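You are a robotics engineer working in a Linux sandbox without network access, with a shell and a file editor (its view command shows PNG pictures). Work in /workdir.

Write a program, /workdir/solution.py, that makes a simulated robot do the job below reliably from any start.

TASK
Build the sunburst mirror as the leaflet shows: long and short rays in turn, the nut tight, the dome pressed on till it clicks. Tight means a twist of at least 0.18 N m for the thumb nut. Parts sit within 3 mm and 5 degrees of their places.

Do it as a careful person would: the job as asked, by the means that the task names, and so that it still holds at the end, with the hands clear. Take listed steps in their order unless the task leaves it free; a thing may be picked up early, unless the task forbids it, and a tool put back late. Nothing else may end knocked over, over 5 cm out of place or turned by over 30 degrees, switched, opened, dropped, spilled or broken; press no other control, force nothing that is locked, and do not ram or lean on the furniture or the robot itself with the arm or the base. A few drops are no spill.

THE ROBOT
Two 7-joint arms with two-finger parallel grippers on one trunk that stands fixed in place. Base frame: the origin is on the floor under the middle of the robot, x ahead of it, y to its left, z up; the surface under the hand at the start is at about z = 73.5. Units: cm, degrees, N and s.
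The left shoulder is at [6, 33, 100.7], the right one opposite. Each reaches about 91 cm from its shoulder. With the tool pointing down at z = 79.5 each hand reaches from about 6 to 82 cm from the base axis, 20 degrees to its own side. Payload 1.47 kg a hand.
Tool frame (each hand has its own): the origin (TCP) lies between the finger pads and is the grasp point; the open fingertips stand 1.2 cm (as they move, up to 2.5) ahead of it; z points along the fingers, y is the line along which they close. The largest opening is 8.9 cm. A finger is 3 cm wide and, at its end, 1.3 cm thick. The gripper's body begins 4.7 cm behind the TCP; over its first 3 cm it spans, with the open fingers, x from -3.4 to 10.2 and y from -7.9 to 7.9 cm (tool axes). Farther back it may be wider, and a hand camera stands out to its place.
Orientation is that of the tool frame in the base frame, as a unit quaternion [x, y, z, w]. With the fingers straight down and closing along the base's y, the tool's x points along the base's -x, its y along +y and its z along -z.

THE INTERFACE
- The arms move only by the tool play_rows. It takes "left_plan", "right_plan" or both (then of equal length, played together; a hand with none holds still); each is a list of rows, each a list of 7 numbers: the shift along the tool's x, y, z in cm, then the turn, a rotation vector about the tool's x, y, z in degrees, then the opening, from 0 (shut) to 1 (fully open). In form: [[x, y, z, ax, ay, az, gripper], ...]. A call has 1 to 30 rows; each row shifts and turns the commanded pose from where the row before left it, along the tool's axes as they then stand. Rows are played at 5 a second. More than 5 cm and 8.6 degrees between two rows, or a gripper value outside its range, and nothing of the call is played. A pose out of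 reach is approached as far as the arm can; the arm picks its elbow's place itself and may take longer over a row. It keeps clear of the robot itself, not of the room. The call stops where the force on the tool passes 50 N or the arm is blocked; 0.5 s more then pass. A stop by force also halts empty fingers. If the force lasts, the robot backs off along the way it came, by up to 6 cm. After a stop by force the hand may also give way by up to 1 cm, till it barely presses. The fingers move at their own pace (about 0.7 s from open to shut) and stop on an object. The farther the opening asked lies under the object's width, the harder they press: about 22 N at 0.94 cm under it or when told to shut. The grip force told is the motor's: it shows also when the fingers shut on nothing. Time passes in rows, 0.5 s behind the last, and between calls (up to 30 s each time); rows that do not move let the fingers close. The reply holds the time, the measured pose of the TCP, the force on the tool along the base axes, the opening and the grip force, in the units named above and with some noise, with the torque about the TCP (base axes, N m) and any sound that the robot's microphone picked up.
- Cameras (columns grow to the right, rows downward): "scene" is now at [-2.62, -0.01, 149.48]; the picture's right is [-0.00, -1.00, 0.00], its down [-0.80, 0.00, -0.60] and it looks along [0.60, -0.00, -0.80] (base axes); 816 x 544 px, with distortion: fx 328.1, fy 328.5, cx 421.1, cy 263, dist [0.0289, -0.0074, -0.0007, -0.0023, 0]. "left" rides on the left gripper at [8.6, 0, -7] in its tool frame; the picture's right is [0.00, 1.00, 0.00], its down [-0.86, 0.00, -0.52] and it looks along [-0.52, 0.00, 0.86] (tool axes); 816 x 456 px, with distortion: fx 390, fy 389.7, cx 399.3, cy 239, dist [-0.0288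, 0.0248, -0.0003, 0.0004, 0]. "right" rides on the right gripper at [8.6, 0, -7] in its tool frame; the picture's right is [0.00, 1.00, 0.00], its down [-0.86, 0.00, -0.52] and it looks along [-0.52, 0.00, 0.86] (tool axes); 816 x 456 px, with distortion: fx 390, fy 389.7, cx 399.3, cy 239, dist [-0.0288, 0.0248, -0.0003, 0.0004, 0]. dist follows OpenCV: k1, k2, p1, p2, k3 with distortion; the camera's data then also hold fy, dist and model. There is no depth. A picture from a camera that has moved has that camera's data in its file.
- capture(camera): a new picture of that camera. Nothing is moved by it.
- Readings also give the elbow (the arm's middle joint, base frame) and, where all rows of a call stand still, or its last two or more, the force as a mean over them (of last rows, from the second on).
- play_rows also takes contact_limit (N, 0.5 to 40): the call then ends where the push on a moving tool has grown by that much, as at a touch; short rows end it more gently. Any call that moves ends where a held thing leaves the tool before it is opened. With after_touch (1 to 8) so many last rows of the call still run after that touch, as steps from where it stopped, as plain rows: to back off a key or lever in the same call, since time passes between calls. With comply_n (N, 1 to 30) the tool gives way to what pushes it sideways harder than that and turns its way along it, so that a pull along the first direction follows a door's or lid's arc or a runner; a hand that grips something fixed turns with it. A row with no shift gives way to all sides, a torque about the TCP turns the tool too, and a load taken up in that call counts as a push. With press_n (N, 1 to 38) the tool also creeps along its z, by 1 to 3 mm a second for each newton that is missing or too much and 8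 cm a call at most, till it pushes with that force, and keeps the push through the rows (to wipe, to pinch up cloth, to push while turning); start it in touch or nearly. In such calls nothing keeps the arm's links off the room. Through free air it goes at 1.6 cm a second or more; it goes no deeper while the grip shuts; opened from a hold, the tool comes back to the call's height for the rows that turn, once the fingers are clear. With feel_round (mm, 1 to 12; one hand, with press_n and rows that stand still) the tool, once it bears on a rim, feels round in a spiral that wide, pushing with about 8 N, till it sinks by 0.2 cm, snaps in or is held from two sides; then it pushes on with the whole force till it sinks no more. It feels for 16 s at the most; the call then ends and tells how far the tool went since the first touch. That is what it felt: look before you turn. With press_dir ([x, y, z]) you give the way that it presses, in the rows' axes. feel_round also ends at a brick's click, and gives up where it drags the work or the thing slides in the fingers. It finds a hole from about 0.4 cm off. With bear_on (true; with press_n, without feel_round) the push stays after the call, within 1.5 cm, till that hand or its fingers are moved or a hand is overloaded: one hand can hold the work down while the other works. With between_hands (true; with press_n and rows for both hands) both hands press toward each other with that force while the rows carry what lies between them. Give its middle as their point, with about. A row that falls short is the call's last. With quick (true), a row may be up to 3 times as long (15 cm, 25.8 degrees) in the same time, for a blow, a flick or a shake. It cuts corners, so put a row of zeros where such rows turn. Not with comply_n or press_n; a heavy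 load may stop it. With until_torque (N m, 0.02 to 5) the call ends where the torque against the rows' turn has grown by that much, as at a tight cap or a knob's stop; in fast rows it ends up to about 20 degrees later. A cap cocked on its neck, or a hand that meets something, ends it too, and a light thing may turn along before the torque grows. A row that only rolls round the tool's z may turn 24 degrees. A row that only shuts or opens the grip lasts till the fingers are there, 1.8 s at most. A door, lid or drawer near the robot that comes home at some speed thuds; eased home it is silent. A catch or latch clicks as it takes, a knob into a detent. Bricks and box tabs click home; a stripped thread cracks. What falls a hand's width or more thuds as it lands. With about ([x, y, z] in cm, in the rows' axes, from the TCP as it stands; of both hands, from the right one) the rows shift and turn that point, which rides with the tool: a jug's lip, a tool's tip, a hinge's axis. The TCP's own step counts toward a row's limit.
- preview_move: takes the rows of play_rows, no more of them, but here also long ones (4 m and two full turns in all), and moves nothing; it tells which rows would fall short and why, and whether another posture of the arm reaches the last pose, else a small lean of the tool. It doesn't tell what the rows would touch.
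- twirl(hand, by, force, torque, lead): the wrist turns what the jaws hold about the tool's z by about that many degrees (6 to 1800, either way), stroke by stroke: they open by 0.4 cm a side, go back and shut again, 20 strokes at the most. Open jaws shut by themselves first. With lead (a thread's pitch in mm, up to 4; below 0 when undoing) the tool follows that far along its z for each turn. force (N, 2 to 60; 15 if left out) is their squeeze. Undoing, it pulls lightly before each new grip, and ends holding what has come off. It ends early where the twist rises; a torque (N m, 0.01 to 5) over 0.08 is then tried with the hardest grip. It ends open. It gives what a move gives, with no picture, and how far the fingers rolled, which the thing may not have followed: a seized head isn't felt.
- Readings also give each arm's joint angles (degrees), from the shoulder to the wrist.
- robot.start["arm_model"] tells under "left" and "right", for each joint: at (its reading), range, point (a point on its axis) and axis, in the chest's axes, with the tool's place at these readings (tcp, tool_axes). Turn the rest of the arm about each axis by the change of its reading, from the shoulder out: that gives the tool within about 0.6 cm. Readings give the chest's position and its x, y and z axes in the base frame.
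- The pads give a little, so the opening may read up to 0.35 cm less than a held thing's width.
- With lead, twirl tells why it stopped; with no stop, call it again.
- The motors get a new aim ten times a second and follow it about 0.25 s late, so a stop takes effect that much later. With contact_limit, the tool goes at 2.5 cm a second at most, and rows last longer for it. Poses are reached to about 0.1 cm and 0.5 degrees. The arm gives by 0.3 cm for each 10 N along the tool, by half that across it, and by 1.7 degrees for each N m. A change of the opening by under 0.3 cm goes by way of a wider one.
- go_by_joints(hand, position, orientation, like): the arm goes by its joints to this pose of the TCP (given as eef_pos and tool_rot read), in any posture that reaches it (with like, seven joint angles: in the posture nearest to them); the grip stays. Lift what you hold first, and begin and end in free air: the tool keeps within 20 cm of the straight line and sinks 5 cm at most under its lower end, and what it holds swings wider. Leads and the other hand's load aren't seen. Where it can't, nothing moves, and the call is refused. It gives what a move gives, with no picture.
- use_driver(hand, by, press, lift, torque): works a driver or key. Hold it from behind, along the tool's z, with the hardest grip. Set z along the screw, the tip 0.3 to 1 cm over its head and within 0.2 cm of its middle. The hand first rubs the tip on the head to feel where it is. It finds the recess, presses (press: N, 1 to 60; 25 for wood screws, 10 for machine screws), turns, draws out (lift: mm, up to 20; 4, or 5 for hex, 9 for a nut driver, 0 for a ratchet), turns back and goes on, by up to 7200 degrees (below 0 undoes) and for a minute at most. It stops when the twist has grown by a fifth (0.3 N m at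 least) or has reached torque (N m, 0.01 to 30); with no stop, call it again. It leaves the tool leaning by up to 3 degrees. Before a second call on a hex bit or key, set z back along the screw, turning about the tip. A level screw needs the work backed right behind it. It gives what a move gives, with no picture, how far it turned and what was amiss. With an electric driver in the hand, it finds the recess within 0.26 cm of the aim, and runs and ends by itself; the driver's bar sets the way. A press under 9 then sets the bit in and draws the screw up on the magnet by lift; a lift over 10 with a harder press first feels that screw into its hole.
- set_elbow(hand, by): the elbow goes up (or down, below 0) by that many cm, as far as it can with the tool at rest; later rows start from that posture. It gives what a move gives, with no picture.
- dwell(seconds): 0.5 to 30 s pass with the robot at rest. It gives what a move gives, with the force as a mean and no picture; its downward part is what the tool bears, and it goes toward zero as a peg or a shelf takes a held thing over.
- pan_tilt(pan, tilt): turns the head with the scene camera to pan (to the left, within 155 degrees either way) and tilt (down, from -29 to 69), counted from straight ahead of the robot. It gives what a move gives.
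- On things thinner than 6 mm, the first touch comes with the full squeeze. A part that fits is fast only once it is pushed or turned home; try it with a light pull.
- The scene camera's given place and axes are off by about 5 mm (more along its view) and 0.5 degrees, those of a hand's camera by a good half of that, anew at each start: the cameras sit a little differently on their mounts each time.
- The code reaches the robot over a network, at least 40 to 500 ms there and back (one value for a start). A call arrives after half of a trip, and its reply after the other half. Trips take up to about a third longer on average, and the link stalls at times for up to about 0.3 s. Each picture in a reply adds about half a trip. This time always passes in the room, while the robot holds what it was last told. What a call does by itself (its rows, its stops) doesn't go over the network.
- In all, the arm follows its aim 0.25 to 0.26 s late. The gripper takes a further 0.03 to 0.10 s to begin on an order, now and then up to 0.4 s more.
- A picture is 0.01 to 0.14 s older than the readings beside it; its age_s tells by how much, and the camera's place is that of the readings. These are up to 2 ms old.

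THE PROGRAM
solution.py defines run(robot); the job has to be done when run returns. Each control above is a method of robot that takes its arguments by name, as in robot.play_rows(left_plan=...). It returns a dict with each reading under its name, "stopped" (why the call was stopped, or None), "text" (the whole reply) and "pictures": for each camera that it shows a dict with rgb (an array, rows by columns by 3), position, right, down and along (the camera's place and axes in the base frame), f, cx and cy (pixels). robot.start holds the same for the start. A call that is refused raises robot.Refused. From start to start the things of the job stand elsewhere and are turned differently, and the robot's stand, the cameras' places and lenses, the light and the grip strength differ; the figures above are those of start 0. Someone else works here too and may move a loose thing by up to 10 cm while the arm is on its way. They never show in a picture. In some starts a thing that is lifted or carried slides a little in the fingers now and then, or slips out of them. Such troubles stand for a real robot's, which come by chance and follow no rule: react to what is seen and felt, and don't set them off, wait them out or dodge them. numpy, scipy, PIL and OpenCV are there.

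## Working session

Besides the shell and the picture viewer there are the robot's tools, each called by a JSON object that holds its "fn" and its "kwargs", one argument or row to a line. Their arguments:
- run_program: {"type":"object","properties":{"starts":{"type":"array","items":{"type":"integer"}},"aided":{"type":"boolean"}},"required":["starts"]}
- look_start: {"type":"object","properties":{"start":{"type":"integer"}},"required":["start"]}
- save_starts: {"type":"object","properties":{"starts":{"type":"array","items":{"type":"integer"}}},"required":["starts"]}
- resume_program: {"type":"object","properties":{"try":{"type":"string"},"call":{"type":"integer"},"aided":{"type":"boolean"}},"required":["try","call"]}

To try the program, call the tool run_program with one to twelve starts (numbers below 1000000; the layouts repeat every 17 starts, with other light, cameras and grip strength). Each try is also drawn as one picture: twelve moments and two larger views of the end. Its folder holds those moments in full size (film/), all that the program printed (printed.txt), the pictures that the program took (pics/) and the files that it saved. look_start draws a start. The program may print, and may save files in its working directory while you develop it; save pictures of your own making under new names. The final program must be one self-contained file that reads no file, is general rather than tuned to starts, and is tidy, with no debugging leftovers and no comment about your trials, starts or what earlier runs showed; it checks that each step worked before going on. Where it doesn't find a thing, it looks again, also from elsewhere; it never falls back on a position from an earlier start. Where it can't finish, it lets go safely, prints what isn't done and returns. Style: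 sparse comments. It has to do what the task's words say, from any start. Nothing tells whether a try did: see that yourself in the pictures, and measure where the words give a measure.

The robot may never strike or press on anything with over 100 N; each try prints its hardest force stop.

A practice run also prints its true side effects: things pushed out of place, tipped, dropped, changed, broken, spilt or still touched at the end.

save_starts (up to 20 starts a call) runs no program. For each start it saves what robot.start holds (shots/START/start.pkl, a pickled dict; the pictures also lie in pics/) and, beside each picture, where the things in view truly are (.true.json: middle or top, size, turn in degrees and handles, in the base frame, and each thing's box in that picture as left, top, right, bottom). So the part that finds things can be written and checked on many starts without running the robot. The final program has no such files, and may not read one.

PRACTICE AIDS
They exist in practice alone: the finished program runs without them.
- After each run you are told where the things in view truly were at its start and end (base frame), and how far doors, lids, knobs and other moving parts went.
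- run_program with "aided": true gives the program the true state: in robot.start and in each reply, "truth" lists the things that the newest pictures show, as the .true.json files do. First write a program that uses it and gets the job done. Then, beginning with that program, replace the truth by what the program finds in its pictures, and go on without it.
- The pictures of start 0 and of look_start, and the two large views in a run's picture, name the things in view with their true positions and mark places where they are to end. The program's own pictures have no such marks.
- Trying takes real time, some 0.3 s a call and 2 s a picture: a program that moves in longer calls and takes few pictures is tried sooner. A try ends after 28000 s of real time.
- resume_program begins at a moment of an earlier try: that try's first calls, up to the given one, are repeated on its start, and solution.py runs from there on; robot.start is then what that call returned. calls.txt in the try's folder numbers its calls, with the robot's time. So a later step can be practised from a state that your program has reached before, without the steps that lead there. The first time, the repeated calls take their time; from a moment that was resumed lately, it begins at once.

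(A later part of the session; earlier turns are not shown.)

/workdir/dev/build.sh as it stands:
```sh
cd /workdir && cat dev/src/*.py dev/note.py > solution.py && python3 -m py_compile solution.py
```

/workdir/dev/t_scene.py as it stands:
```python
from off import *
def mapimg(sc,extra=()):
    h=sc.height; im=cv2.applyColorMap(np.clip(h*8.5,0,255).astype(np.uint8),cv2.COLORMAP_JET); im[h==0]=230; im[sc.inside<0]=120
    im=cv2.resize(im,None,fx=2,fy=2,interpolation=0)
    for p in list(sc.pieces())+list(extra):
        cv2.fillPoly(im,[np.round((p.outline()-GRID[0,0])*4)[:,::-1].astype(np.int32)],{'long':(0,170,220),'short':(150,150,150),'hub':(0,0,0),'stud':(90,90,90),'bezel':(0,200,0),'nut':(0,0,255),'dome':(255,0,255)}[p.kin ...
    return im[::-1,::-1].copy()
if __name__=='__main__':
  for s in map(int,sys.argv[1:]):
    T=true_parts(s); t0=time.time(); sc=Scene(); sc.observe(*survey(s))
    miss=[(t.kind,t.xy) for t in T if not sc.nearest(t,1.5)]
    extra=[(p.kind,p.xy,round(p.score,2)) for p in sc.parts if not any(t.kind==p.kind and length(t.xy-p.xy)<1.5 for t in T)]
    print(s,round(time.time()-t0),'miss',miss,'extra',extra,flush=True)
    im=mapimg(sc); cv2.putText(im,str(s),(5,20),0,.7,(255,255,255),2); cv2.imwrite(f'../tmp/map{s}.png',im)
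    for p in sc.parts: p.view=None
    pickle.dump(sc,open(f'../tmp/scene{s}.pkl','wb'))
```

```bash
cd /workdir; cat dev/src/e_search.py dev/src/f_plan.py
```

```text
# ---------------------------------------------------------------- parts that have fallen, and may lie any way up on anything

def prism_edges(corners, low, high, spacing):
    """Edges of a prism over a counterclockwise outline, each with the normals of the two faces that meet there."""
    sides = np.roll(corners, -1, 0) - corners
    normals = [at(unit(heading(side) - 90), 0) for side in sides]
    rows = []
    for i, (corner, side) in enumerate(zip(corners, sides)):
        for a, b, face in ((at(corner, low), at(corner + side, low), -UP), (at(corner, high), at(corner + side, high), UP),
                           (at(corner, low), at(corner, high), normals[i - 1])):
            count = int(length(b - a) / spacing)
            rows += [[*a + (t + 0.5) / count * (b - a), *(b - a) / length(b - a), 0, *face, *normals[i]] for t in range(count)]
    return np.array(rows)


def solid_edges(kind):
    """A part's edges about its middle."""
    if kind not in RAYS:
        edges = np.hstack([EDGES[kind], np.tile(UP, (len(EDGES[kind]), 2))])
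    else:
        blade = PROFILE[kind][2:]
        tang = np.array([(0, 0.6), (1.95, 0.6), (1.95, 1.0), (2.65, 1.0), (2.65, 1.4), (0, 1.4)]) + (PROFILE[kind][0, 0], 0)
        edges = np.vstack([prism_edges(np.vstack([blade * (1, -1), blade[::-1]]), 0.02, 1.35, 0.28),
                           prism_edges(tang, -0.49, 0.49, 0.14)[:, [0, 2, 1, 3, 5, 4, 6, 7, 9, 8, 10, 12, 11]]])
    edges[:, 2] -= HEIGHT[kind] / 2
    return edges


def attitude(yaw, pitch, roll):
    return Rotation.from_euler("ZYX", np.stack([yaw, -pitch, -roll], -1), degrees=True).as_matrix()


def facing(edges, axes, toward):
    """The edges that can be seen from a direction."""
    return edges[np.maximum(edges[:, 7:10] @ axes.T @ toward, edges[:, 10:] @ axes.T @ toward) > 0.1 * length(toward)]


class Search:
    """Several views of one place, gathered into a volume of edges that the known parts don't account for."""
    RADIUS, STEP, LAYERS = 16, 0.3, 19

    def __init__(self, views, centre, known):
        self.views, self.centre = views, centre
        edges, empty = [], []
        for z in TABLE + self.STEP * np.arange(self.LAYERS):
            maps, corners = zip(*(view.from_above(centre, self.RADIUS, z) for view in views))
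            maps = np.array(maps)
            edges.append(maps[..., :2].sum(0) / np.maximum(maps.any(-1).sum(0), 2.5)[..., None])
            empty.append(np.clip(np.clip(-2 * maps[..., 2], 0, 1).sum(0) / 1.5, 0, 1))
        self.edges, self.empty = np.array(edges), np.array(empty)
        self.origin = at(corners[0], TABLE)
        steps = np.arange(self.edges.shape[1]) / SCALE
        grid = corners[0] + np.dstack(np.meshgrid(steps, steps))
        for piece in known:
            distance, top = piece.distance(grid), piece.z + piece.height - TABLE
            self.edges[:int((top + 0.4) / self.STEP) + 1, distance < 0.35] = 0
            self.empty[:int((top - 0.3) / self.STEP) + 1, distance < -0.1] = 1
        self.empty[0] = 1

    def cells(self, points):
        index = np.round((points - self.origin) * (SCALE, SCALE, 1 / self.STEP)).astype(int)
        return tuple(np.clip(index[..., i], 0, size - 1) for i, size in zip((2, 1, 0), self.empty.shape))

    def core(self, kind):
        """Points well inside a part."""
        if kind in RAYS:
            return np.linspace((-2.4, 0, 0), (PROFILE[kind][-1, 0] - 0.8, 0, 0), 10)
        return np.insert(ring(0.75 * RADIUS[kind], 10), 2, 0, 1)

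    def guesses(self, kind, roll):
        """Rough poses (x, y, z, yaw, pitch, roll) that match the volume, found by a narrowing random search."""
        rolled = attitude(0, 0, roll)
        edges = moved(facing(solid_edges(kind), rolled, UP), 0, rolled)
        edges = edges[abs(edges[:, 5]) < 0.5][::2].astype(np.float32)
        points = np.vstack([edges[:, :3], self.core(kind)])
        phase = np.exp(-2j * np.arctan2(edges[:, 4], edges[:, 3]))
        rng = np.random.default_rng(0)
        poses = rng.uniform((-14, -14, 0.6, -180, -30), (14, 14, 3.8, 180, 30), (150000, 5)) + (*self.centre, TABLE, 0, 0)
        poses = poses[self.empty[self.cells(poses[:, :3])] < 0.9][:12000]
        for blur in (2.0, 2.0, 1.5, 1.5, 1.0, 1.0, 0.7, 0.7):
            volume = ndimage.gaussian_filter(self.edges, (blur / 3, blur, blur, 0)) @ (1, 1j)
            cells = self.cells(points @ attitude(poses[:, 3], poses[:, 4], np.zeros(len(poses))).transpose(0, 2, 1) + poses[:, None, :3])
            match = -(volume[cells][:, :len(edges)] @ phase * np.exp(-2j * np.radians(poses[:, 3]))).real / len(edges)
            poses = poses[np.argsort(0.3 / blur * self.empty[cells][:, len(edges):].mean(1) - match)]
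            best = self.distinct(poses, (1.5, 1.5, 9, 30 if kind in RAYS else 999))[:int(60 * blur ** 2)]
            poses = np.repeat(best, 6000 // len(best), 0)
            poses = np.vstack([best, poses + blur * rng.normal(0, (0.15, 0.15, 0.15, 2.5, 2.5), poses.shape)])
        return np.insert(self.distinct(best, (3, 3, 9, 60 if kind in RAYS else 999))[:3], 5, roll, 1)

    @staticmethod
    def distinct(poses, sizes):
        _, first = np.unique(np.floor(np.column_stack([poses[:, :3], poses[:, 3] % 360]) / sizes), axis=0, return_index=True)
        return poses[np.sort(first)]

    def fit(self, kind, pose, resting=False):
        """The pose moved onto the edges in all views, and the share of them that agree."""
        solid, start, pose = solid_edges(kind), pose, pose.copy()
        free = 4 if resting else 6

        def misfit(x):
            axes = attitude(*x[3:], *start[free:])
            prior = (x - start[:free]) * np.array((0.05, 0.05, 20 if resting else 0.05, 0.05, 0.05, 0.05))[:free]
            return np.concatenate([view.misfit(moved(edges, x[:3], axes), m) for view, edges, m in sights] + [prior])

        for reach in (6, 4, 2):
            axes, sights = attitude(*pose[3:]), []
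            for view in self.views:
                edges = facing(solid, axes, view.position - pose[:3])[:, :7]
                sights.append((view, edges, view.measure(moved(edges, pose[:3], axes), reach)))
            pose[:free] = least_squares(misfit, pose[:free], loss="cauchy", f_scale=0.7, x_scale=(1, 1, 1, 15, 15, 40)[:free], max_nfev=8).x
        axes = attitude(*pose[3:])
        visible = sum(view.shows(moved(edges, pose[:3], axes)[:, :3]).sum() for view, edges, _ in sights)
        agreeing = np.sum(abs(misfit(pose[:free])[:-free]) < 1.0) / max(visible, 1.2 * len(sights[0][1]))
        core = self.core(kind) @ axes.T + pose[:3]
        blue = np.concatenate([sample(view.blue, view.project(core))[view.shows(core)] for view in self.views] + [[0]])
        return pose, agreeing - self.empty[self.cells(core - 0.4 * UP)].mean() - 0.5 * np.mean(blue < GOLD) * (kind in SILVER)

    def find(self, kind):
        """The likeliest place of one such part that isn't known yet."""
        rolls = range(4 if kind in RAYS else 1)
        fits = [self.fit(kind, pose) for roll in rolls for pose in self.guesses(kind, 90 * roll)]
        pose, score = max(fits, key=lambda fit: fit[1])
        if kind in RAYS:
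            part = Part(kind, pose[:2], pose[3], score=score, roll=round(pose[5] / 90) % 4, pitch=pose[4])
        else:
            normal = attitude(*pose[3:])[:, 2]
            part = Part(kind, pose[:2], heading(-normal), score=score, pitch=np.degrees(np.arccos(normal[2])))
        part.z = pose[2] - part.height / 2
        heights = [replace(part, roll=roll).height for roll in rolls]
        rests = [self.fit(kind, np.array([*pose[:2], TABLE + heights[roll] / 2, pose[3], 0, 90 * roll]), True) for roll in rolls]
        roll = int(np.argmax([fit[1] for fit in rests]))
        self.fits = sorted(fits, key=lambda fit: -fit[1]); self.rests = np.array([r[1] for r in rests])
        level = part.z < TABLE + 0.3 and abs(part.pitch) < (4 if kind in RAYS else 12)
        if level or (part.z < TABLE + 0.7 and rests[roll][1] > score - 0.05):
            return Part(kind, rests[roll][0][:2], rests[roll][0][3], score=score, roll=roll)
        return part


# ---------------------------------------------------------------- planning

@dataclass
class Hold:
    depth: float                  # from the TCP down to the part's underside
    wide: float                   # openings: to come down with, to let go with, asked for and read while holding
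    narrow: float
    asked: float
    held: float


HOLD = {"long": Hold(2.78, 3.5, 2.7, 0, 2.1), "short": Hold(2.78, 3.1, 2.25, 0, 1.66),
        "nut": Hold(2.65, 4.4, 3.9, 0, 2.97), "dome": Hold(3.2, 6.9, 6.25, 0, 5.46),
        "bezel": Hold(2.64, 5.3, 5.3, 7.1, 7.1), "hub": Hold(4.1, 2.8, 2.0, 0, 0.75)}
FALLEN_ALONGS = {"long": (0.5, -0.5, -1.5, 1.5, 2.5, 3.5), "short": (-0.7, 0.1, -1.8, 0.9), "nut": (0, 1, -1)}
CARRY = 3.4                       # a load's underside is kept this far above the table
ELBOW_ROOM = 2.3                  # left between parts, so that the fingers still get at them


@dataclass
class Grip:
    """How a hand holds a part: the tool's yaw against the part's, and the part's place in the tool frame."""
    arm: Arm
    kind: str
    turn: float
    offset: np.ndarray
    fallen: bool = False
    opening: float = 0.0

    def pose_for(self, part):
        pose = Pose(at(part.xy, part.z), part.yaw + self.turn)
        return pose.shifted(-pose.axes @ self.offset)

    def leaning(self, part, middle, direction):
        """The pose that holds the part's middle at a point, with the fingers leaning halfway toward a heading."""
        pose = Pose(middle, part.yaw + self.turn, lean(direction, 45))
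        return pose.shifted(-pose.axes @ (self.offset - part.height / 2 * UP))

    def part_at(self, pose):
        p = pose.p + pose.axes @ self.offset
        return Part(self.kind, p[:2], pose.yaw - self.turn, p[2])


@dataclass
class Catch:
    """A way to drag a part: the opening before and during the drag, and the headings it works for."""
    arm: Arm
    pose: Pose
    gap: float
    asked: float
    courses: object
    cost: float


class Planner:
    """Chooses grips, places and ways from what is known of the scene."""

    def __init__(self, arms):
        self.arms = arms
        self.scene = Scene()
        self.failures = []
        self.current = None

    def other(self, arm):
        return self.arms[arm is self.arms[0]]

    def allows(self, arm, pose, gap, without=(), load=None, room=0.1, spare=0.0):
        return arm.reaches(pose, spare) and self.scene.room(pose, gap, without, load) > room

    def viewpoint(self, arm, pose, gap, height=7.0):
        """A pose from which the camera sees what lies at this one."""
        spots = (pose.shifted(-pose.axes @ (ahead, 0, height)) for ahead in (2.5, 1, 4, -0.5))
        return next((spot for spot in spots if self.allows(arm, spot, gap)), None)

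    def approach_gap(self, part, pose):
        hold = HOLD[part.kind]
        gaps = [gap for gap in np.linspace(hold.wide, hold.narrow - 0.4 * (part.fallen and part.kind == "nut"), 3) if self.scene.room(pose, gap, [part]) > 0.1]
        return max(gaps, key=lambda gap: min(self.scene.room(pose, gap, [part]), (gap - hold.narrow) / 2 + 0.3), default=None)

    def failed(self, arm, pose):
        return sum(name == arm.name and length(p.p - pose.p) < 1.5 and abs(wrap(p.yaw - pose.yaw)) < 20
                   for name, p in self.failures)

    def strain(self, arm, pose):
        """A cost that grows toward the limits of an arm's reach, and where it has failed before."""
        return (max(length(pose.p[:2] - arm.shoulder[:2]) - 55, 0) / 8 + (arm.twist(pose) / 120) ** 4
                + 3 * self.failed(arm, pose))

    def grips(self, part, alongs=None):
        """The ways to take a part as (cost, grip), the best first."""
        options = []
        turns = (0, 180) if part.kind in RAYS else range(0, 360, 15)
        lifts = (0, 0.3, 0.6) if part.propped else (0,)
        alongs = alongs or (FALLEN_ALONGS.get(part.kind, (0,)) if part.fallen else (0,))
        for arm, turn, along, lift in itertools.product(self.arms, turns, alongs, lifts):
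            ahead = along * unit(turn)[0] if part.kind in RAYS else along
            depth = HOLD[part.kind].depth + max(lift + ahead * unit(turn)[0] * np.sin(np.radians(part.pitch)), TABLE - part.z)
            grip = Grip(arm, part.kind, turn, np.array([ahead, 0, depth]), part.fallen)
            pose = grip.pose_for(part)
            gap = arm.reaches(pose) and self.failed(arm, pose) < 3 and self.approach_gap(part, pose)
            if gap and self.viewpoint(arm, pose, gap):
                options.append((self.strain(arm, pose) + lift + abs(along) / 4 - min(self.scene.room(pose, gap, [part]), 1), grip))
        return sorted(options, key=lambda option: option[0])

    def free_slots(self, kind):
        slots = self.scene.hub.slots
        first = next(iter(slots), None)
        return [slot for slot in range(12) if slot not in slots
                and (first is None or ((slot - first) % 2 == 0) == (slots[first] == kind))]

    def crowding(self, target, moved_part, gap=ELBOW_ROOM):
        """The loose parts that are too close to a place."""
        return [part for part in self.scene.parts if part.kind != "hub" and part is not moved_part and target.gap_to(part) < gap]

    def fits_slot(self, grip, hub, slot, without):
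        pose, gap = grip.pose_for(hub.seat(grip.kind, slot)), HOLD[grip.kind].narrow
        return (self.allows(grip.arm, pose, gap, without, spare=1.0)
                and self.viewpoint(grip.arm, Pose(at(hub.xy, pose.p[2]), pose.yaw), gap, 5.5) is not None)

    def insertion(self, kind, current):
        """The best ray to put in next, its grip and its slot."""
        hub, options = self.scene.hub, []
        for ray in self.scene.of_kind(kind):
            for (cost, grip), slot in itertools.product(self.grips(ray), self.free_slots(kind)):
                pose = grip.pose_for(hub.seat(kind, slot))
                cost += self.strain(grip.arm, pose) + length(ray.xy - hub.xy) / 15 + 2 * (grip.arm is not current)
                options.append((cost + 0.5 * (grip.turn != 0) + length(ray.xy - pose.p[:2]) / 30, ray, grip, slot))
        options.sort(key=lambda option: option[0])
        return next(((ray, grip, slot) for _, ray, grip, slot in options
                     if self.fits_slot(grip, hub, slot, [hub, ray]) and not self.crowding(hub.seat(kind, slot), ray)), None)

    def reach_map(self, arm):
        return np.linalg.norm(GRID - arm.shoulder[:2], axis=-1)

    def site(self):
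        """The nearest place where the finished mirror has room and both hands can work on it, unless the hub is at one."""
        scene, hub = self.scene, self.scene.hub
        reach = np.array([self.reach_map(arm) for arm in self.arms])
        slack = np.min([scene.inside - 12, scene.from_tall - 18, scene.from_things - 15, 62 - reach.max(0), reach.min(0) - 34], 0)
        grips = [Grip(arm, "long", turn, HOLD["long"].depth * UP) for arm in self.arms for turn in (0, 180)]

        def workable(xy):
            return all(any(self.fits_slot(grip, replace(hub, xy=xy), slot, scene.parts) for grip in grips) for slot in range(12))

        if lookup(slack, hub.xy) > min(0, slack.max() - 2) and workable(hub.xy):
            return None
        cost = (np.linalg.norm(GRID - hub.xy, axis=-1) + 20 * np.maximum(2 - slack, 0))[::3, ::3].ravel()
        sites = GRID[::3, ::3].reshape(-1, 2)[np.argsort(cost)[:100]]
        site = next((xy for xy in sites if workable(xy)), sites[0])
        return site if length(site - hub.xy) > 1.5 else None

    def parking(self, grip, near, site, moved_part=None, shared=False):
        """A free place for a part, off the site, where the hand (or each hand) can take it again either way round."""
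        scene, arm = self.scene, grip.arm
        pieces = scene.pieces([moved_part])
        free = np.min([scene.inside, scene.from_things, np.linalg.norm(GRID - site, axis=-1) - 14.5]
                      + [piece.distance(GRID) for piece in pieces], 0)
        reach = self.reach_map(arm)
        cost = np.linalg.norm(GRID - near, axis=-1) + 2 * np.maximum(16 - scene.from_tall, 0)
        cost += 2 * np.maximum(7 - scene.inside, 0) + np.maximum(reach - 58, 0)
        if shared:
            cost += 10 * np.maximum(np.max([self.reach_map(each) for each in self.arms], 0) - 66, 0)
        usable = (free > ELBOW_ROOM + 1) & (reach > 28) & (reach < 66) & (np.linalg.norm(GRID - near, axis=-1) > 3 * bool(moved_part))
        usable[1::2] = usable[:, 1::2] = False
        for xy in GRID[usable][np.argsort(cost[usable])]:
            azimuth = np.mean([each.azimuth(xy) for each in (self.arms if shared else [arm])])
            for twist in (90, -90, 75, -75, 105, -105) if shared else (90, -90, 60, -60, 120, -120):
                spot = Part(grip.kind, xy, azimuth + 180 + twist - grip.turn)
                pose, gap = grip.pose_for(spot), HOLD[grip.kind].wide
                if (lookup(free, spot.rim()).min() > ELBOW_ROOM + 0.4 and not self.failed(arm, pose)
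                        and self.allows(arm, pose, gap, [moved_part], room=0.5) and self.viewpoint(arm, pose, gap)):
                    return spot
        return None

    def handover(self, grip, ray):
        """How to pass a ray to the other hand so that it comes a quarter turn nearer to upright: that hand's grip and both poses."""
        giver, taker, options = grip.arm, self.other(grip.arm), []
        along = grip.offset[0] * unit(grip.turn)[0] - 3.5
        sides = {1: (1,), 2: (1, -1), 3: (-1,)}[ray.roll]
        for x, y, slant, side, turn in itertools.product((38, 44, 50, 56), range(-15, 16, 6), (-25, 0, 25), sides, (0, 180)):
            direction, middle = slant - 90 * giver.side, np.array([x, y, TABLE + 6.5])
            held = replace(ray, yaw=direction - 90 * side)
            taking = Grip(taker, ray.kind, turn, np.array([along * unit(turn)[0], 0, HOLD[ray.kind].depth]), True)
            give = grip.leaning(held, middle, direction)
            take = taking.leaning(replace(held, roll=ray.roll - side), middle, direction + 180)
            if all(self.allows(arm, pose.backed(back), 3.6, spare=3) for arm, pose in ((giver, give), (taker, take)) for back in (0, 6)):
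                cost = self.strain(giver, give) + self.strain(taker, take) + abs(slant) / 50 + abs(x - 46) / 20 + abs(y) / 20
                options.append((cost - min(length(middle[:2] - self.scene.hub_model.xy), 16) / 8, taking, give, take))
        return min(options, key=lambda option: option[0])[1:] if options else None

    def way(self, arm, goal):
        """Poses that lead round the things on the table to a goal."""
        start, grip = arm.aim, arm.grip
        low = TABLE + CARRY + (grip.offset[2] if grip else 3)
        for z, back in itertools.product((low, TABLE + 14, HIGH), (0, 5, 10, 16)):
            first, last = start.height(max(z, start.p[2], goal.p[2])), goal.height(max(z, goal.p[2], min(start.p[2], TABLE + 14)))
            poses = [first, first.shifted((-back, 0, 0)), last.shifted((-back, 0, 0)), last]
            twists = [arm.twist_now()] + [arm.twist(pose) for pose in poses[1:]]
            steps = [step for a, b, twist in zip(poses, poses[1:], twists) for step in arm.course(a, b, twist, 2.0)]
            loads = [grip and grip.part_at(step) for step in steps]
            if all(self.scene.room(step, max(arm.gap, arm.opening), load=load) > 0 and length(step.p[:2] - arm.shoulder[:2]) > 20
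                   and arm.stretch(step) < arm.SPAN + 1 and (load is None or back == 0 or lookup(self.scene.inside, load.xy) > 2)
                   for step, load in zip(steps, loads)):
                return poses + [goal]
        raise Trouble("no free way")

    def leaning(self, tip, direction, angle, yaw, gap=0.0):
        """The pose of fingers that lean toward a heading, with the middle of their lowest edge at a point."""
        pose = Pose(tip, yaw, lean(direction, angle))
        corners = np.array(list(itertools.product((-1.5, 1.5), (-1.3, 1.3), [tip_ahead(gap)]))) @ pose.axes.T
        return pose.shifted(-corners[corners[:, 2] < corners[:, 2].min() + 0.05].mean(0))

    def catches(self, arm, part):
        """Leaning fingers reach farther, and under overhangs: they pinch the part, hook behind it or press on its top."""
        hold, azimuth = HOLD[part.kind], arm.azimuth(part.xy)
        middle = part.xy + {"long": 0.3, "short": -0.9}.get(part.kind, 0) * unit(part.yaw)
        for angle in (15, 25, 40):
            def pose(xy, z, gap):
                return self.leaning(at(xy, part.z + z), direction, angle, direction + 180, gap)

            for direction in part.yaw + np.array([0, 180]) if part.kind in RAYS else azimuth + np.arange(-60, 61, 20):
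                place = pose(part.xy - 0.4 * unit(direction), hold.depth - tip_ahead(hold.held), hold.held)
                yield Catch(arm, place, hold.wide, hold.asked, range(0, 360, 20), 0)
            for direction in part.yaw + np.array([90, -90]) if part.kind in RAYS else ():
                behind, gap = 1.6 + 1.1 * np.tan(np.radians(angle)), 2.5 if part.kind == "long" else 1.0
                yield Catch(arm, pose(middle + behind * unit(direction), 0.35, gap), gap, gap, direction + np.arange(156, 205, 12), 0.5)
                yield Catch(arm, pose(middle + 0.5 * unit(direction), 1.4, 0), 0, 0, direction + np.arange(120, 241, 30), 12)

    def dragging(self, part):
        """The catch and the shift that bring a part to where it can be taken."""
        scene = self.scene
        free = np.min([scene.inside - 1.5, scene.from_things] + [other.distance(GRID) for other in scene.pieces([part])], 0)
        rim = part.rim()
        least = min(lookup(free, rim).min() - 0.3, 0.5)

        def lack(shift):
            xy = part.xy + shift
            return (max(min(length(xy - arm.shoulder[:2]) for arm in self.arms) - 66, 0) + max(14 - lookup(scene.from_tall, xy), 0) / 2
                    + max(ELBOW_ROOM + 0.5 - lookup(free, rim + shift).min(), 0))

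        options = []
        for catch in (catch for arm in self.arms for catch in self.catches(arm, part)):
            arm, pose, gap = catch.arm, catch.pose, catch.gap
            if (self.failed(arm, pose) > 1 or not all(self.allows(arm, pose.raised(up), gap, [part], spare=0.5) for up in (0, 2.5))
                    or not self.viewpoint(arm, pose, max(gap, 4.0))):
                continue
            for course in catch.courses:
                for distance in range(1, 17):
                    shift = distance * unit(course)
                    if lookup(free, rim + shift).min() < least or not self.allows(arm, pose.shifted(at(shift, 0)), gap, [part]):
                        break
                    if distance >= 3:
                        cost = catch.cost + length(pose.tilt) / 40 + 2 * self.failed(arm, pose) + 0.5 * (arm is not self.current)
                        options.append((cost + lack(shift) + distance / 10, catch, shift))
        return min(options, key=lambda option: option[0])[1:] if options else None

    def pinning(self, arm, helper):
        """Where the helping hand presses on a long ray, and where the other one begins its turn."""
        hub, options = self.scene.hub, []
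        starts = [Pose(at(hub.xy, TABLE + 4.6), arm.azimuth(hub.xy) + 180 + twist) for twist in range(-45, 136, 30)]
        starts = [start for start in starts if arm.reaches(start) and self.swing(arm, start) >= 80]
        slots = [slot for slot, kind in hub.slots.items()
                 if kind == "long" and abs(wrap(hub.yaw + 30 * slot + 180 - helper.azimuth(hub.xy))) < 75]
        for slot, angle, turn in itertools.product(slots, (20, 35, 50), (0, 90, 180, 270)):
            inward = hub.yaw + 30 * slot + 180
            pin = self.leaning(at(hub.xy - 11.5 * unit(inward), TABLE + 1.4), inward, angle, inward + turn)
            if not self.allows(helper, pin, 0, [hub], spare=2):
                continue
            for start in starts:
                hands = min(hands_apart(Pose(start.p, start.yaw - turned), pin) for turned in (0, 25, 50, 75))
                arms = np.linalg.norm(arm.forearm(start)[:, None] - helper.forearm(pin), axis=-1).min()
                if hands > 1.5 and arms > 14:
                    cost = self.strain(helper, pin) + self.strain(arm, start) + angle / 30 - min(hands, 4) / 2 - min(arms, 24) / 8
                    options.append((cost + max(32 - length(pin.p[:2] - helper.shoulder[:2]), 0) / 4, pin, start))
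        return min(options, key=lambda option: option[0])[1:] if options else None

    def swing(self, arm, pose):
        """How far the hand can turn the nut from this pose, up to 200 degrees."""
        for angle in range(20, 201, 20):
            if not self.allows(arm, Pose(pose.p, pose.yaw - angle), HOLD["nut"].wide, [self.scene.hub]):
                return angle - 20
        return 200
```

```bash
cd /workdir; cat dev/note.py dev/x4.py dev/ed.py dev/t_plan.py
```

```text
_LOG = {"robot": None, "truth": []}
_KIND = {'long gold ray': 'long', 'short silver ray': 'short', 'slotted mirror hub': 'hub', 'round mirror bezel': 'bezel', 'thumb nut': 'nut', 'mirror dome': 'dome'}


def note(*items, truth=None):
    def text(v):
        if isinstance(v, Part):
            return f"<{v.kind} {v.xy[0]:.2f} {v.xy[1]:.2f} {wrap(v.yaw):.1f} z{v.z - TABLE:.2f} s{v.score:.2f}>"
        if isinstance(v, np.ndarray):
            return str(np.round(v, 2).tolist())
        return f"{v:.2f}" if isinstance(v, float) else str(v)[:260]
    line = f"{_LOG.get('calls', 0):4d} " + " ".join(text(v) for v in items)
    if truth is not None:
        near = [t for t in _LOG["truth"] if _KIND.get(t["name"]) == truth.kind]
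        if near:
            def place(t):
                back = (PROFILE[truth.kind][0, 0] + PROFILE[truth.kind][-1, 0]) / 2 if truth.kind in RAYS else 0
                return np.array(t["centre"][:2]) - back * unit(t["yaw"])
            t = min(near, key=lambda t: length(place(t) - truth.xy))
            line += f" | true {np.round(place(t) - truth.xy, 2).tolist()} z {t['centre'][2]} yaw {t['yaw']} t{t.get('tilt')}"
    with open("log.txt", "a") as f:
        f.write(line + "\n")


def around(arm):
    if arm is None: return ""
    p = arm.pose.p
    return f"{arm.name} {np.round(p, 1).tolist()} o{arm.opening} " + ";".join(f"{_KIND.get(t['name'])}{t['centre']}{t['yaw']}" for t in _LOG["truth"] if length(np.array(t["centre"][:2]) - p[:2]) < 6 or t["centre"][2] > 74.35 and _KIND.get(t["name"]) in RAYS).replace(" ", "")


class _Spy:
    def __init__(self, robot):
        self._robot = robot
        _LOG["calls"] = 0

    def __getattr__(self, name):
        thing = getattr(self._robot, name)
        if name in ("start", "Refused"):
            return thing

        def call(**arguments):
            reply = thing(**arguments)
            _LOG["calls"] += 1
            if reply.get("truth"):
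                _LOG["truth"] = reply["truth"]
            if reply.get("heard"):
                note("HEARD", reply["heard"])
            return reply
        return call


_run = run


def run(robot):
    import traceback
    try:
        _run(_Spy(robot))
    except Exception:
        with open("log.txt", "a") as f:
            f.write(traceback.format_exc())
        raise


_bring = Builder.bring
_X = {"rng": None, "n": {}}


def _dropping(self, arm, yaw, height):
    if _X["rng"] is None:
        _X["rng"] = np.random.default_rng(int(abs(self.robot.start["left_eef_pos"][0] * 1000)))
    rng, kind = _X["rng"], arm.grip.kind
    done = _X["n"].get(kind, 0)
    if done < (2 if kind in RAYS else 1) and rng.random() < (0.3 if kind in RAYS else 0.5):
        _X["n"][kind] = done + 1
        hub = self.scene.hub
        goal = self.viewpoint(arm, Pose(at(hub.xy, TABLE + arm.grip.offset[2]), yaw), 4.0, height)
        d = goal.p - arm.aim.p; d[2] = 0; d /= length(d)
        self.travel(arm, goal.shifted(-d * rng.uniform(3, 11)))
        step = (arm.aim.axes.T @ d * rng.uniform(0.3, 2.0)).tolist(); wide = 3.0 if kind == "bezel" else HOLD[kind].wide + 1
        arm.play([step + [0, 0, 0, arm.gap]] * 2 + [step + [0, 0, 0, wide]] * 2 + [[0] * 6 + [wide]] * 3); arm.aim = arm.pose; arm.gap = wide
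        raise Trouble("TESTDROP " + kind)
    return _bring(self, arm, yaw, height)


Builder.bring = _dropping
def sub(f,a,b,n=1):
    p='/workdir/dev/src/'+f; s=open(p).read(); assert s.count(a)>=1,(f,a); open(p,'w').write(s.replace(a,b,n))
def between(f,a,b,new):
    p='/workdir/dev/src/'+f; s=open(p).read(); i=s.index(a); j=s.index(b,i) if b else len(s); open(p,'w').write(s[:i]+new+s[j:])
from t_scene import *
import sol
sol.note=lambda *a,**k:None
class FakeRobot:
    def __init__(s,n): s.start=pickle.load(open(f'../shots/{n}/start.pkl','rb'))
def dry(n):
    b=Builder(FakeRobot(n)); sc=b.scene=pickle.load(open(f'../tmp/scene{n}.pkl','rb')); sc.measure_heights()
    log=[]; 
    for a in b.arms: a.aim=a.park; a.mount=np.ones(6); a.twist_now=lambda a=a:a.twist(a.aim)
    def way(arm,goal):
        w=b.way(arm,goal); arm.aim=goal
        if arm.grip and w[0].p[2]>TABLE+11: log.append(f'(high {w[0].p[2]-TABLE:.0f})')
    def pick(grip,part):
        arm=grip.arm; b.current=arm; b.other(arm).aim=b.other(arm).park; arm.gap=4; b.readings[arm.name+'_opening']=4
        way(arm,b.viewpoint(arm,grip.pose_for(part),4)); sc.forget(part); arm.grip=grip; arm.aim=grip.pose_for(part).raised(3.6)
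    def put(arm,spot):
        way(arm,b.viewpoint(arm,arm.grip.pose_for(spot),4,5)); arm.grip=None; log.append(f'put-{spot.kind}')
        sc.set_hub(spot) if spot.kind=='hub' else sc.parts.append(spot)
    def drag(part):
        p=b.dragging(part)
        if p: log.append(f'DRAG-{part.kind}{np.round(part.xy)}{np.round(p[1])}{p[0].arm.name[0]}{length(p[0].pose.tilt):.0f}c{p[0].cost}'); part.xy=part.xy+p[1]
        return bool(p)
    def add_ray(kind):
        plan=b.insertion(kind,b.current)
        if plan is None: return Builder.add_ray(b,kind)
        ray,grip,slot=plan; pick(grip,ray); pose=grip.pose_for(sc.hub.seat(kind,slot))
        way(grip.arm,b.viewpoint(grip.arm,Pose(at(sc.hub.xy,pose.p[2]),pose.yaw),2.7,5.5)); way(grip.arm,pose.raised(CARRY))
        grip.arm.grip=None; sc.hub.slots[slot]=kind; log.append(grip.arm.name[0].upper() if grip.turn==0 else grip.arm.name[0])
    def stud(kind):
        def f():
            arm=b.take_for_stud(kind)
            if arm:
                way(arm,b.viewpoint(arm,Pose(at(sc.hub.xy,TABLE+2.7),b.stud_yaw(arm,kind)),4,6.5)); arm.grip=None; sc.hub.stack.append(kind); log.append(kind+arm.name[0]); b.clicked=kind=='dome'
        return f
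    def tighten():
        p=b.pinning(b.current,b.other(b.current)); b.tight=True; log.append(f'pin {b.other(b.current).twist(p[0]):.0f}/{length(p[0].tilt):.0f}' if p else 'NOPIN')
    b.pick,b.put,b.drag,b.add_ray,b.add_bezel,b.add_nut,b.add_dome,b.tighten=pick,put,drag,add_ray,stud('bezel'),stud('nut'),stud('dome'),tighten
    if n==1: sc.parts.append(Part('long',np.array([66.02,1.78]),-170)); sc.height[(abs(GRID[...,0]-66)<8)&(abs(GRID[...,1]-2)<8)]=0; sc.from_things=distance_from(sc.height>0)
    t0=time.time(); h0=sc.hub.xy
    try:
        for i in range(32):
            b.step()
            if not b.undone(): break
    except Trouble as e: log.append('TROUBLE '+str(e))
    print(n,f'{time.time()-t0:.0f}s',h0,sc.hub.xy,' '.join(log),flush=True)
    im=mapimg(sc); cv2.imwrite(f'../tmp/end{n}.png',im)
for n in map(int,sys.argv[1:]): dry(n)
```

```bash
cd /workdir; sh dev/build.sh; ls runs/026_start24; grep -n -E "TROUBLE|drag|survey|mount|search" runs/026_start24/log.txt | cut -c1-260 | head -60
```

```text
calls.txt
film.png
log.txt
printed.txt
solution.py
1:  32 survey [('bezel', 1.34)] 16
6:  53 drag <short 57.17 19.37 -53.0 z0.00 s1.72> 40.00 3.10 0 [-6.0, 0.0]
7:  60 dragged [-6.01, -0.07, -0.04] 1.65 None | true [-0.02, -0.01] z 74.2 yaw -53.0 t0
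16: 113 TROUBLE the parts in question can't be moved 261.20 left [45.4, 40.0, 83.2] o2.69 long[47.3,37.6,74.2]127.0
18: 132 drag <short 51.07 18.93 -52.8 z0.00 s1.63> 40.00 0 0 [0.31, -2.98]
19: 137 dragged [0.25, -2.89, 0.0] 0.00 None | true [0.19, 1.93] z 74.3 yaw -52.0 t4
21: 155 drag <long 31.53 23.52 75.1 z0.00 s1.78> 15.00 0 0 [-2.13, -2.11]
22: 160 dragged [-2.14, -2.23, 0.0] 0.00 None | true [1.66, 0.88] z 74.2 yaw 74.0 t0
31: 216 TROUBLE the parts in question can't be moved 535.10 left [35.6, 37.6, 83.4] o2.68 long[34.7,41.1,74.2]-76.0
32: 236 TROUBLE the short is not where it was 596.10 left [40.7, 34.8, 92.4] o4.0 
33: 248 TROUBLE the parts in question can't be moved 621.40 left [41.4, 36.2, 90.4] o1.0 
34: 260 TROUBLE the parts in question can't be moved 656.20 left [42.2, 34.9, 90.5] o1.0 long[47.3,37.6,74.2]127.0
35: 272 TROUBLE the parts in question can't be moved 690.20 left [42.9, 36.3, 90.5] o1.0 long[47.3,37.6,74.2]127.0
47: 331 TROUBLE the bezel is not in the fingers 832.90 left [35.0, 53.3, 79.8] o7.06 bezel[35.2,53.4,74.2]104.0
49: 356 mount left [-0.14, -0.22, -0.8, 0.12, -0.11, -0.21]
59: 388 TROUBLE the fingers missed the short 973.70 left [34.5, 35.0, 78.8] o3.07 
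104: 555 TROUBLE the right arm was out of reach 1344.10 right [16.4, 14.9, 92.0] o4.04 
105: 558 TROUBLE the right arm was out of reach 1347.60 right [16.5, 15.0, 92.0] o1.01 
106: 561 TROUBLE the right arm was out of reach 1350.90 right [16.5, 15.0, 92.0] o1.01 
107: 564 TROUBLE the right arm was out of reach 1354.20 right [16.5, 15.0, 92.0] o1.01 
108: 567 TROUBLE the right arm was out of reach 1357.50 right [16.5, 15.0, 92.0] o1.01 
109: 570 TROUBLE the right arm was out of reach 1360.80 right [16.5, 15.0, 92.0] o1.01 
110: 573 TROUBLE the right arm was out of reach 1364.10 right [16.5, 15.0, 92.0] o1.01 
111: 576 TROUBLE the right arm was out of reach 1367.40 right [16.5, 15.0, 92.0] o1.01 
```

```bash
cd /workdir; for s in 25:200:260 29:30:60 29:150:215 31:495:540; do IFS=: read n a b <<< "$s"; echo "== $n"; awk -v a=$a -v b=$b '$1>=a && $1<=b' runs/026_start$n/log.txt | cut -c1-330; done
```

```text
== 25
 200 mount left [-0.06, -0.17, 0.57, 0.29, 0.06, -0.02]
 203 sight <long 32.16 6.03 80.8 z0.00 s1.74> | true [-0.08, -0.06] z 74.2 yaw 80.0 t180
 208 grasp left <long 32.16 6.03 80.8 z0.00 s1.74> 0 3.50 2.10 [-0.05, -0.06, -0.1]
 211 TROUBLE TESTDROP long 547.40 left [46.0, -3.6, 81.8] o4.5 hub[48.0,-4.7,74.9]-91.0;long[45.8,3.3,74.5]177.0
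 226 sight <long 42.23 17.17 -67.5 z0.00 s1.53> | true [0.03, -0.05] z 74.2 yaw -67.0 t0
 232 grasp left <long 42.23 17.17 -67.5 z0.00 s1.53> 180 3.50 2.11 [0.06, -0.01, 0.03]
 235 gauge <long 45.73 -5.92 29.5 z5.41 s0.67> [0.05, -0.03] best 0.83 0.20 | true [0.01, -0.04] z 79.6 yaw 29.0 t1
 235 sight <hub 47.98 -4.70 -0.6 z0.00 s1.77> | true [0.02, -0.0] z 74.9 yaw -91.0 t0
 242   stir 0.12 0.00
 242 insert 1 [0.04, -0.06, 0.0] | true [0.11, -0.07] z 74.2 yaw 29.0 t0
 246 touch 0.02
 248 sight <hub 47.98 -4.78 -1.0 z0.00 s1.78> | true [0.02, -0.02] z 74.9 yaw -91.0 t0
 248 seat <long 55.38 -0.67 29.0 z0.00 s0.75> [0.08, 0.02] 0.07 | true [0.02, 0.11] z 74.2 yaw 29.0 t0
 253 sight <short 40.67 -8.91 -2.5 z0.00 s1.65> | true [-0.05, -0.07] z 74.2 yaw -3.0 t0
 259 grasp right <short 40.67 -8.91 -2.5 z0.00 s1.65> 180 2.67 1.71 [-0.04, 0.1, 0.15]
== 29
  32 survey [('bezel', 1.45)] 16
  35 sight <short 56.61 0.57 -4.2 z0.00 s1.80> | true [0.21, -0.09] z 74.2 yaw -5.0 t0
  41 grasp left <short 56.61 0.57 -4.2 z0.00 s1.80> 180 3.10 1.68 [-0.01, 0.01, 0.06]
  43 TROUBLE the left arm was stopped in row 10 (left hand): the held thing left the tool; the commanded pose is now the measured one 110.20 left [44.4, -12.5, 81.5] o0.02 
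== 29
 150 gauge <short 58.10 -13.39 106.7 z5.05 s0.58> [0.22, 0.12] best 0.60 0.22 | true [-0.12, 0.32] z 79.2 yaw 108.0 t0
 156 sight <short 58.83 -15.97 108.0 z0.00 s1.73> | true [0.03, 0.33] z 74.2 yaw 108.0 t0
 156 TROUBLE the parts in question can't be moved 388.50 right [58.2, -13.5, 83.4] o2.21 short[59.3,-17.0,74.2]108.0
 180 mount right [-0.2, 0.04, 0.46, 0.02, -0.03, -0.14]
 183 sight <long 41.49 8.30 -83.6 z0.00 s1.58> | true [-0.0, 0.03] z 74.2 yaw -83.0 t0
 186 grasp right <long 41.49 8.30 -83.6 z0.00 s1.58> 0 3.50 2.14 [-0.03, -0.02, 0.02]
 189 TROUBLE TESTDROP long 479.90 right [52.9, 1.1, 81.8] o4.52 hub[52.7,2.9,74.9]-88.0;long[47.4,1.9,75.4]-150.0
 215 mount left [-0.08, 0.14, -0.73, 0.03, -0.37, -0.12]
== 31
 495 sight <hub 39.12 4.46 -12.1 z0.00 s1.85> | true [-0.02, 0.04] z 74.9 yaw -12.0 t0
 495 seat <long 40.88 12.71 77.2 z0.00 s0.62> [0.06, 0.01] -0.69 | true [-0.0, 0.07] z 74.2 yaw 78.0 t0
 500 sight <short 36.68 -13.77 151.1 z0.00 s1.74> | true [-0.03, -0.04] z 74.2 yaw 151.0 t0
 505 grasp left <short 36.68 -13.77 151.1 z0.00 s1.74> 0 3.10 1.73 [0.03, 0.06, 0.05]
 508 TROUBLE TESTDROP short 1323.30 left [36.7, 4.6, 81.8] o4.07 hub[39.1,4.5,74.9]-12.0;short[38.4,3.1,75.7]145.0
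 523 sight <short 56.16 2.25 58.4 z0.00 s1.54> | true [-0.0, -0.04] z 74.2 yaw 58.0 t0
 529 grasp left <short 56.16 2.25 58.4 z0.00 s1.54> 0 3.10 1.71 [-0.15, 0.01, -0.08]
 532 gauge <short 38.40 7.08 107.8 z5.65 s0.79> [0.0, -0.06] best 0.81 0.00 | true [0.02, -0.11] z 79.8 yaw 108.0 t1
 532 sight <hub 39.12 4.49 -12.1 z0.00 s1.80> | true [-0.02, 0.01] z 74.9 yaw -12.0 t0
 538   stir 0.12 0.48
 539   stir 0.22 0.00
 539 insert 4 [-0.18, 0.1, 0.0] | true [0.03, -0.3] z 74.2 yaw 107.0 t0
```

```bash
cd /workdir; sed -n 1,46p runs/026_start24/log.txt | cut -c1-200; sed -n 96,105p runs/026_start24/log.txt | cut -c1-200; sed -n 548,557p runs/026_start24/calls.txt | cut -c1-300; ls runs/024_start7; grep -E "TROUBLE|drag|grasp" runs/024_start7/log.txt | head -24| cut -c1-150
```

```text
  32 survey [('bezel', 1.34)] 16
  35 sight <hub 43.77 19.46 4.1 z0.00 s1.88> | true [0.63, -0.16] z 74.9 yaw 94.0 t0
  41 grasp left <hub 43.77 19.46 4.1 z0.00 s1.88> 150 2.80 0.76 [0.01, -0.04, 0.01]
  50 sight <hub 41.94 14.85 4.6 z0.00 s1.87> | true [0.56, -0.15] z 74.9 yaw 95.0 t0
  53 sight <short 57.17 19.37 -53.0 z0.00 s1.72> | true [0.08, 0.09] z 74.2 yaw -53.0 t0
  53 drag <short 57.17 19.37 -53.0 z0.00 s1.72> 40.00 3.10 0 [-6.0, 0.0]
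  60 dragged [-6.01, -0.07, -0.04] 1.65 None | true [-0.02, -0.01] z 74.2 yaw -53.0 t0
  76 sight <long 55.39 31.89 -125.4 z0.00 s1.58> | true [0.28, 0.51] z 74.2 yaw -125.0 t0
  82 grasp left <long 55.39 31.89 -125.4 z0.00 s1.58> 0 3.50 2.05 [-0.04, -0.04, -0.04]
  85 gauge <long 45.68 36.89 122.9 z4.97 s0.52> [-0.18, 0.09] best 0.52 -0.18 | true [0.32, -0.49] z 79.2 yaw 123.0 t1
  92 sight <long 46.81 34.84 123.3 z0.00 s1.49> | true [0.45, -0.45] z 74.2 yaw 123.0 t0
  95 sight <long 46.79 34.85 123.3 z0.00 s1.54> | true [0.48, -0.46] z 74.2 yaw 123.0 t0
 101 grasp left <long 46.79 34.85 123.3 z0.00 s1.54> 0 3.50 2.12 [-0.01, 0.06, -0.05]
 104 gauge <long 45.54 39.86 126.5 z4.90 s0.33> [-0.16, 0.13] best 0.45 -0.51 | true [0.33, -0.47] z 79.1 yaw 127.0 t0
 113 sight <long 46.86 37.87 127.4 z0.00 s1.59> | true [0.51, -0.37] z 74.2 yaw 127.0 t0
 113 TROUBLE the parts in question can't be moved 261.20 left [45.4, 40.0, 83.2] o2.69 long[47.3,37.6,74.2]127.0
 132 sight <short 51.07 18.93 -52.8 z0.00 s1.63> | true [0.18, 0.43] z 74.2 yaw -53.0 t0
 132 drag <short 51.07 18.93 -52.8 z0.00 s1.63> 40.00 0 0 [0.31, -2.98]
 137 dragged [0.25, -2.89, 0.0] 0.00 None | true [0.19, 1.93] z 74.3 yaw -52.0 t4
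 155 sight <long 31.53 23.52 75.1 z0.00 s1.78> | true [0.53, 0.06] z 74.2 yaw 74.0 t0
 155 drag <long 31.53 23.52 75.1 z0.00 s1.78> 15.00 0 0 [-2.13, -2.11]
 160 dragged [-2.14, -2.23, 0.0] 0.00 None | true [1.66, 0.88] z 74.2 yaw 74.0 t0
 178 sight <long 34.53 33.78 18.0 z0.00 s1.78> | true [0.65, 0.28] z 74.2 yaw 18.0 t0
 184 grasp left <long 34.53 33.78 18.0 z0.00 s1.78> 180 3.50 2.14 [-0.03, -0.05, -0.03]
 187 gauge <long 36.38 34.75 97.6 z5.06 s0.55> [-0.22, 0.09] best 0.55 -0.22 | true [-0.11, 0.76] z 79.2 yaw 98.0 t0
 193 sight <long 35.96 37.15 98.2 z0.00 s1.60> | true [-0.14, 0.63] z 74.2 yaw 98.0 t0
 197 sight <long 35.46 38.93 98.1 z0.00 s1.61> | true [0.35, -1.16] z 74.2 yaw 98.0 t0
 203 grasp left <long 35.46 38.93 98.1 z0.00 s1.61> 0 3.50 2.14 [0.04, -0.03, 0.04]
 207 gauge <long 35.64 37.84 -77.8 z4.98 s0.25> [-0.26, -0.04] best 0.33 -0.60 | true [-0.27, 1.22] z 79.2 yaw -76.0 t0
 216 sight <long 34.84 40.67 -76.1 z0.00 s1.48> | true [-0.17, 0.55] z 74.2 yaw -76.0 t0
 216 TROUBLE the parts in question can't be moved 535.10 left [35.6, 37.6, 83.4] o2.68 long[34.7,41.1,74.2]-76.0
 236 TROUBLE the short is not where it was 596.10 left [40.7, 34.8, 92.4] o4.0 
 248 TROUBLE the parts in question can't be moved 621.40 left [41.4, 36.2, 90.4] o1.0 
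 260 TROUBLE the parts in question can't be moved 656.20 left [42.2, 34.9, 90.5] o1.0 long[47.3,37.6,74.2]127.0
 272 TROUBLE the parts in question can't be moved 690.20 left [42.9, 36.3, 90.5] o1.0 long[47.3,37.6,74.2]127.0
 287 sight <long 52.41 44.51 6.5 z0.00 s1.67> | true [0.67, 0.18] z 74.2 yaw 7.0 t0
 290 grasp left <long 52.41 44.51 6.5 z0.00 s1.67> 180 3.50 2.13 [-0.05, -0.04, 0.02]
 293 gauge <long 53.25 44.63 -48.4 z4.90 s0.27> [-0.09, 0.15] best 0.50 -0.89 | true [0.51, -0.51] z 79.1 yaw -49.0 t1
 300 sight <long 54.83 42.96 -48.4 z0.00 s1.51> | true [0.59, -0.46] z 74.2 yaw -49.0 t0
 303 sight <long 46.88 37.90 127.3 z0.00 s1.57> | true [0.5, -0.4] z 74.2 yaw 127.0 t0
 309 grasp left <long 46.88 37.90 127.3 z0.00 s1.57> 0 3.50 2.13 [0.04, 0.13, 0.06]
 312 gauge <long 46.66 36.87 122.9 z4.98 s0.41> [-0.16, 0.12] best 0.41 -0.16 | true [0.29, -0.47] z 79.2 yaw 123.0 t0
 320 sight <long 47.89 35.00 123.2 z0.00 s1.49> | true [0.48, -0.4] z 74.2 yaw 123.0 t0
 323 sight <bezel 34.96 53.23 0.0 z0.00 s1.43> | true [0.54, 0.37] z 74.2 yaw 103.0 t0
 329 grasp left <bezel 34.96 53.23 0.0 z0.00 s1.43> 210 5.30 7.06 [0.05, 0.1, -0.01]
 331 washer <washer 34.89 53.02 -0.1 z3.82 s0.25> [-0.09, -0.29] | true [0.22, 0.08] z 74.2 yaw 104.0 t0
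 512 sight <short 41.13 0.01 -171.0 z0.00 s1.78> | true [-0.24, 0.07] z 74.2 yaw -171.0 t0
 518 grasp right <short 41.13 0.01 -171.0 z0.00 s1.78> 0 3.10 1.67 [0.08, 0.0, 0.05]
 521 gauge <short 41.60 -3.23 157.7 z4.95 s0.70> [0.11, 0.09] best 0.72 0.11 | true [-0.16, 0.03] z 79.2 yaw 158.0 t0
 528 sight <short 43.90 -4.10 157.3 z0.00 s1.80> | true [-0.11, 0.16] z 74.2 yaw 157.0 t0
 533 sight <dome 55.03 5.47 0.0 z0.00 s1.62> | true [0.07, 0.03] z 74.6 yaw 111.0 t0
 539 grasp left <dome 55.03 5.47 0.0 z0.00 s1.62> 90 6.90 5.49 [-0.01, -0.01, -0.02]
 542 gauge <dome 41.98 -12.93 130.6 z5.02 s0.44> [0.03, 0.17] best 0.44 0.03 | true [-0.09, -0.01] z 79.7 yaw -118.0 t1
 551 sight <dome 43.96 -11.05 130.8 z0.00 s1.42> | true [0.04, -0.05] z 74.6 yaw -118.0 t0
 555 TROUBLE the right arm was out of reach 1344.10 right [16.4, 14.9, 92.0] o4.04 
 558 TROUBLE the right arm was out of reach 1347.60 right [16.5, 15.0, 92.0] o1.01 
548 1320.2 s play_rows
549 1321.8 s play_rows
550 1324.6 s play_rows
551 1324.7 s capture
552 1335.6 s play_rows
553 1337.4 s go_by_joints
554 1338.7 s play_rows
555 1344.1 s play_rows
556 1344.9 s play_rows
557 1346.1 s play_rows
calls.txt
film.png
log.txt
printed.txt
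solution.py
  41 grasp left <short 39.44 6.78 -1.2 z0.00 s1.88> 180 3.10 1.72 [0.06, -0.05, -0.02]
  62 grasp left <hub 44.73 19.39 4.0 z0.00 s1.96> 150 2.80 0.76 [0.03, -0.05, 0.02]
  90 drag <short 57.28 19.39 -52.9 z0.00 s1.79> 40.00 3.10 0 [-5.64, 2.05]
  94 dragged [-5.53, 1.98, 0.06] 1.68 None | true [0.02, 0.02] z 74.2 yaw -53.0
 108 grasp left <long 32.08 23.55 74.4 z0.00 s1.70> 0 3.50 2.11 [-0.07, -0.01, -0.09]
 131 grasp left <long 55.73 32.44 -125.0 z0.00 s1.47> 0 3.50 2.13 [0.27, 0.17, 0.07]
 163 TROUBLE the long has been moved 353.60 left [34.3, 33.9, 83.2] o4.01 long[35.3,34.1,74.2]18.0
 178 grasp left <long 51.50 50.90 172.9 z0.00 s1.70> 0 3.50 2.13 [0.13, 0.05, 0.04]
 201 grasp left <short 51.66 21.47 -53.3 z0.00 s1.82> 180 3.10 1.73 [-0.13, 0.0, 0.04]
 219 grasp left <long 35.12 34.05 17.8 z0.00 s1.69> 180 3.50 2.13 [0.04, 0.06, 0.04]
 242 grasp right <short 40.82 -0.09 -170.8 z0.00 s1.88> 0 3.10 1.71 [-0.04, -0.02, 0.05]
 262 grasp left <long 53.03 44.65 6.5 z0.00 s1.76> 180 3.50 2.13 [-0.0, -0.0, 0.03]
 287 grasp left <dome 55.08 5.42 0.0 z0.00 s1.80> 90 6.90 5.47 [0.07, 0.12, -0.16]
 308 grasp left <long 53.01 60.89 -168.6 z0.00 s1.63> 0 3.50 2.07 [0.13, 0.24, -0.12]
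 329 grasp left <long 35.98 -12.13 -101.4 z0.00 s1.72> 180 3.50 2.08 [0.04, 0.14, 0.17]
 353 grasp left <short 43.12 -4.05 158.4 z0.00 s1.80> 0 3.10 1.72 [0.02, -0.12, 0.1]
 373 grasp left <short 51.11 32.20 -91.6 z0.00 s1.67> 0 3.10 1.74 [0.13, 0.01, 0.05]
 397 grasp left <short 34.67 -3.13 8.4 z0.00 s1.78> 180 3.10 1.68 [-0.0, 0.01, 0.06]
 432 grasp left <short 30.54 -16.04 74.1 z0.00 s1.84> 0 3.10 1.70 [0.06, -0.07, -0.01]
 469 grasp left <short 36.86 -23.25 -118.2 z0.00 s1.84> 180 3.10 1.74 [-0.17, -0.05, 0.05]
 511 grasp right <short 54.88 -8.96 112.2 z0.00 s1.79> 180 3.10 1.66 [-0.04, -0.01, 0.06]
 539 grasp left <bezel 35.47 53.60 0.0 z0.00 s1.53> 210 5.30 7.08 [-0.02, -0.05, -0.03]
 562 grasp right <nut 50.57 -25.90 0.0 z0.00 s1.58> 195 4.40 2.94 [0.01, -0.0, 0.02]
 678 grasp right <dome 43.14 -11.02 0.0 z0.00 s1.46> 210 6.90 5.47 [-0.02, 0.07, -0.09]
```

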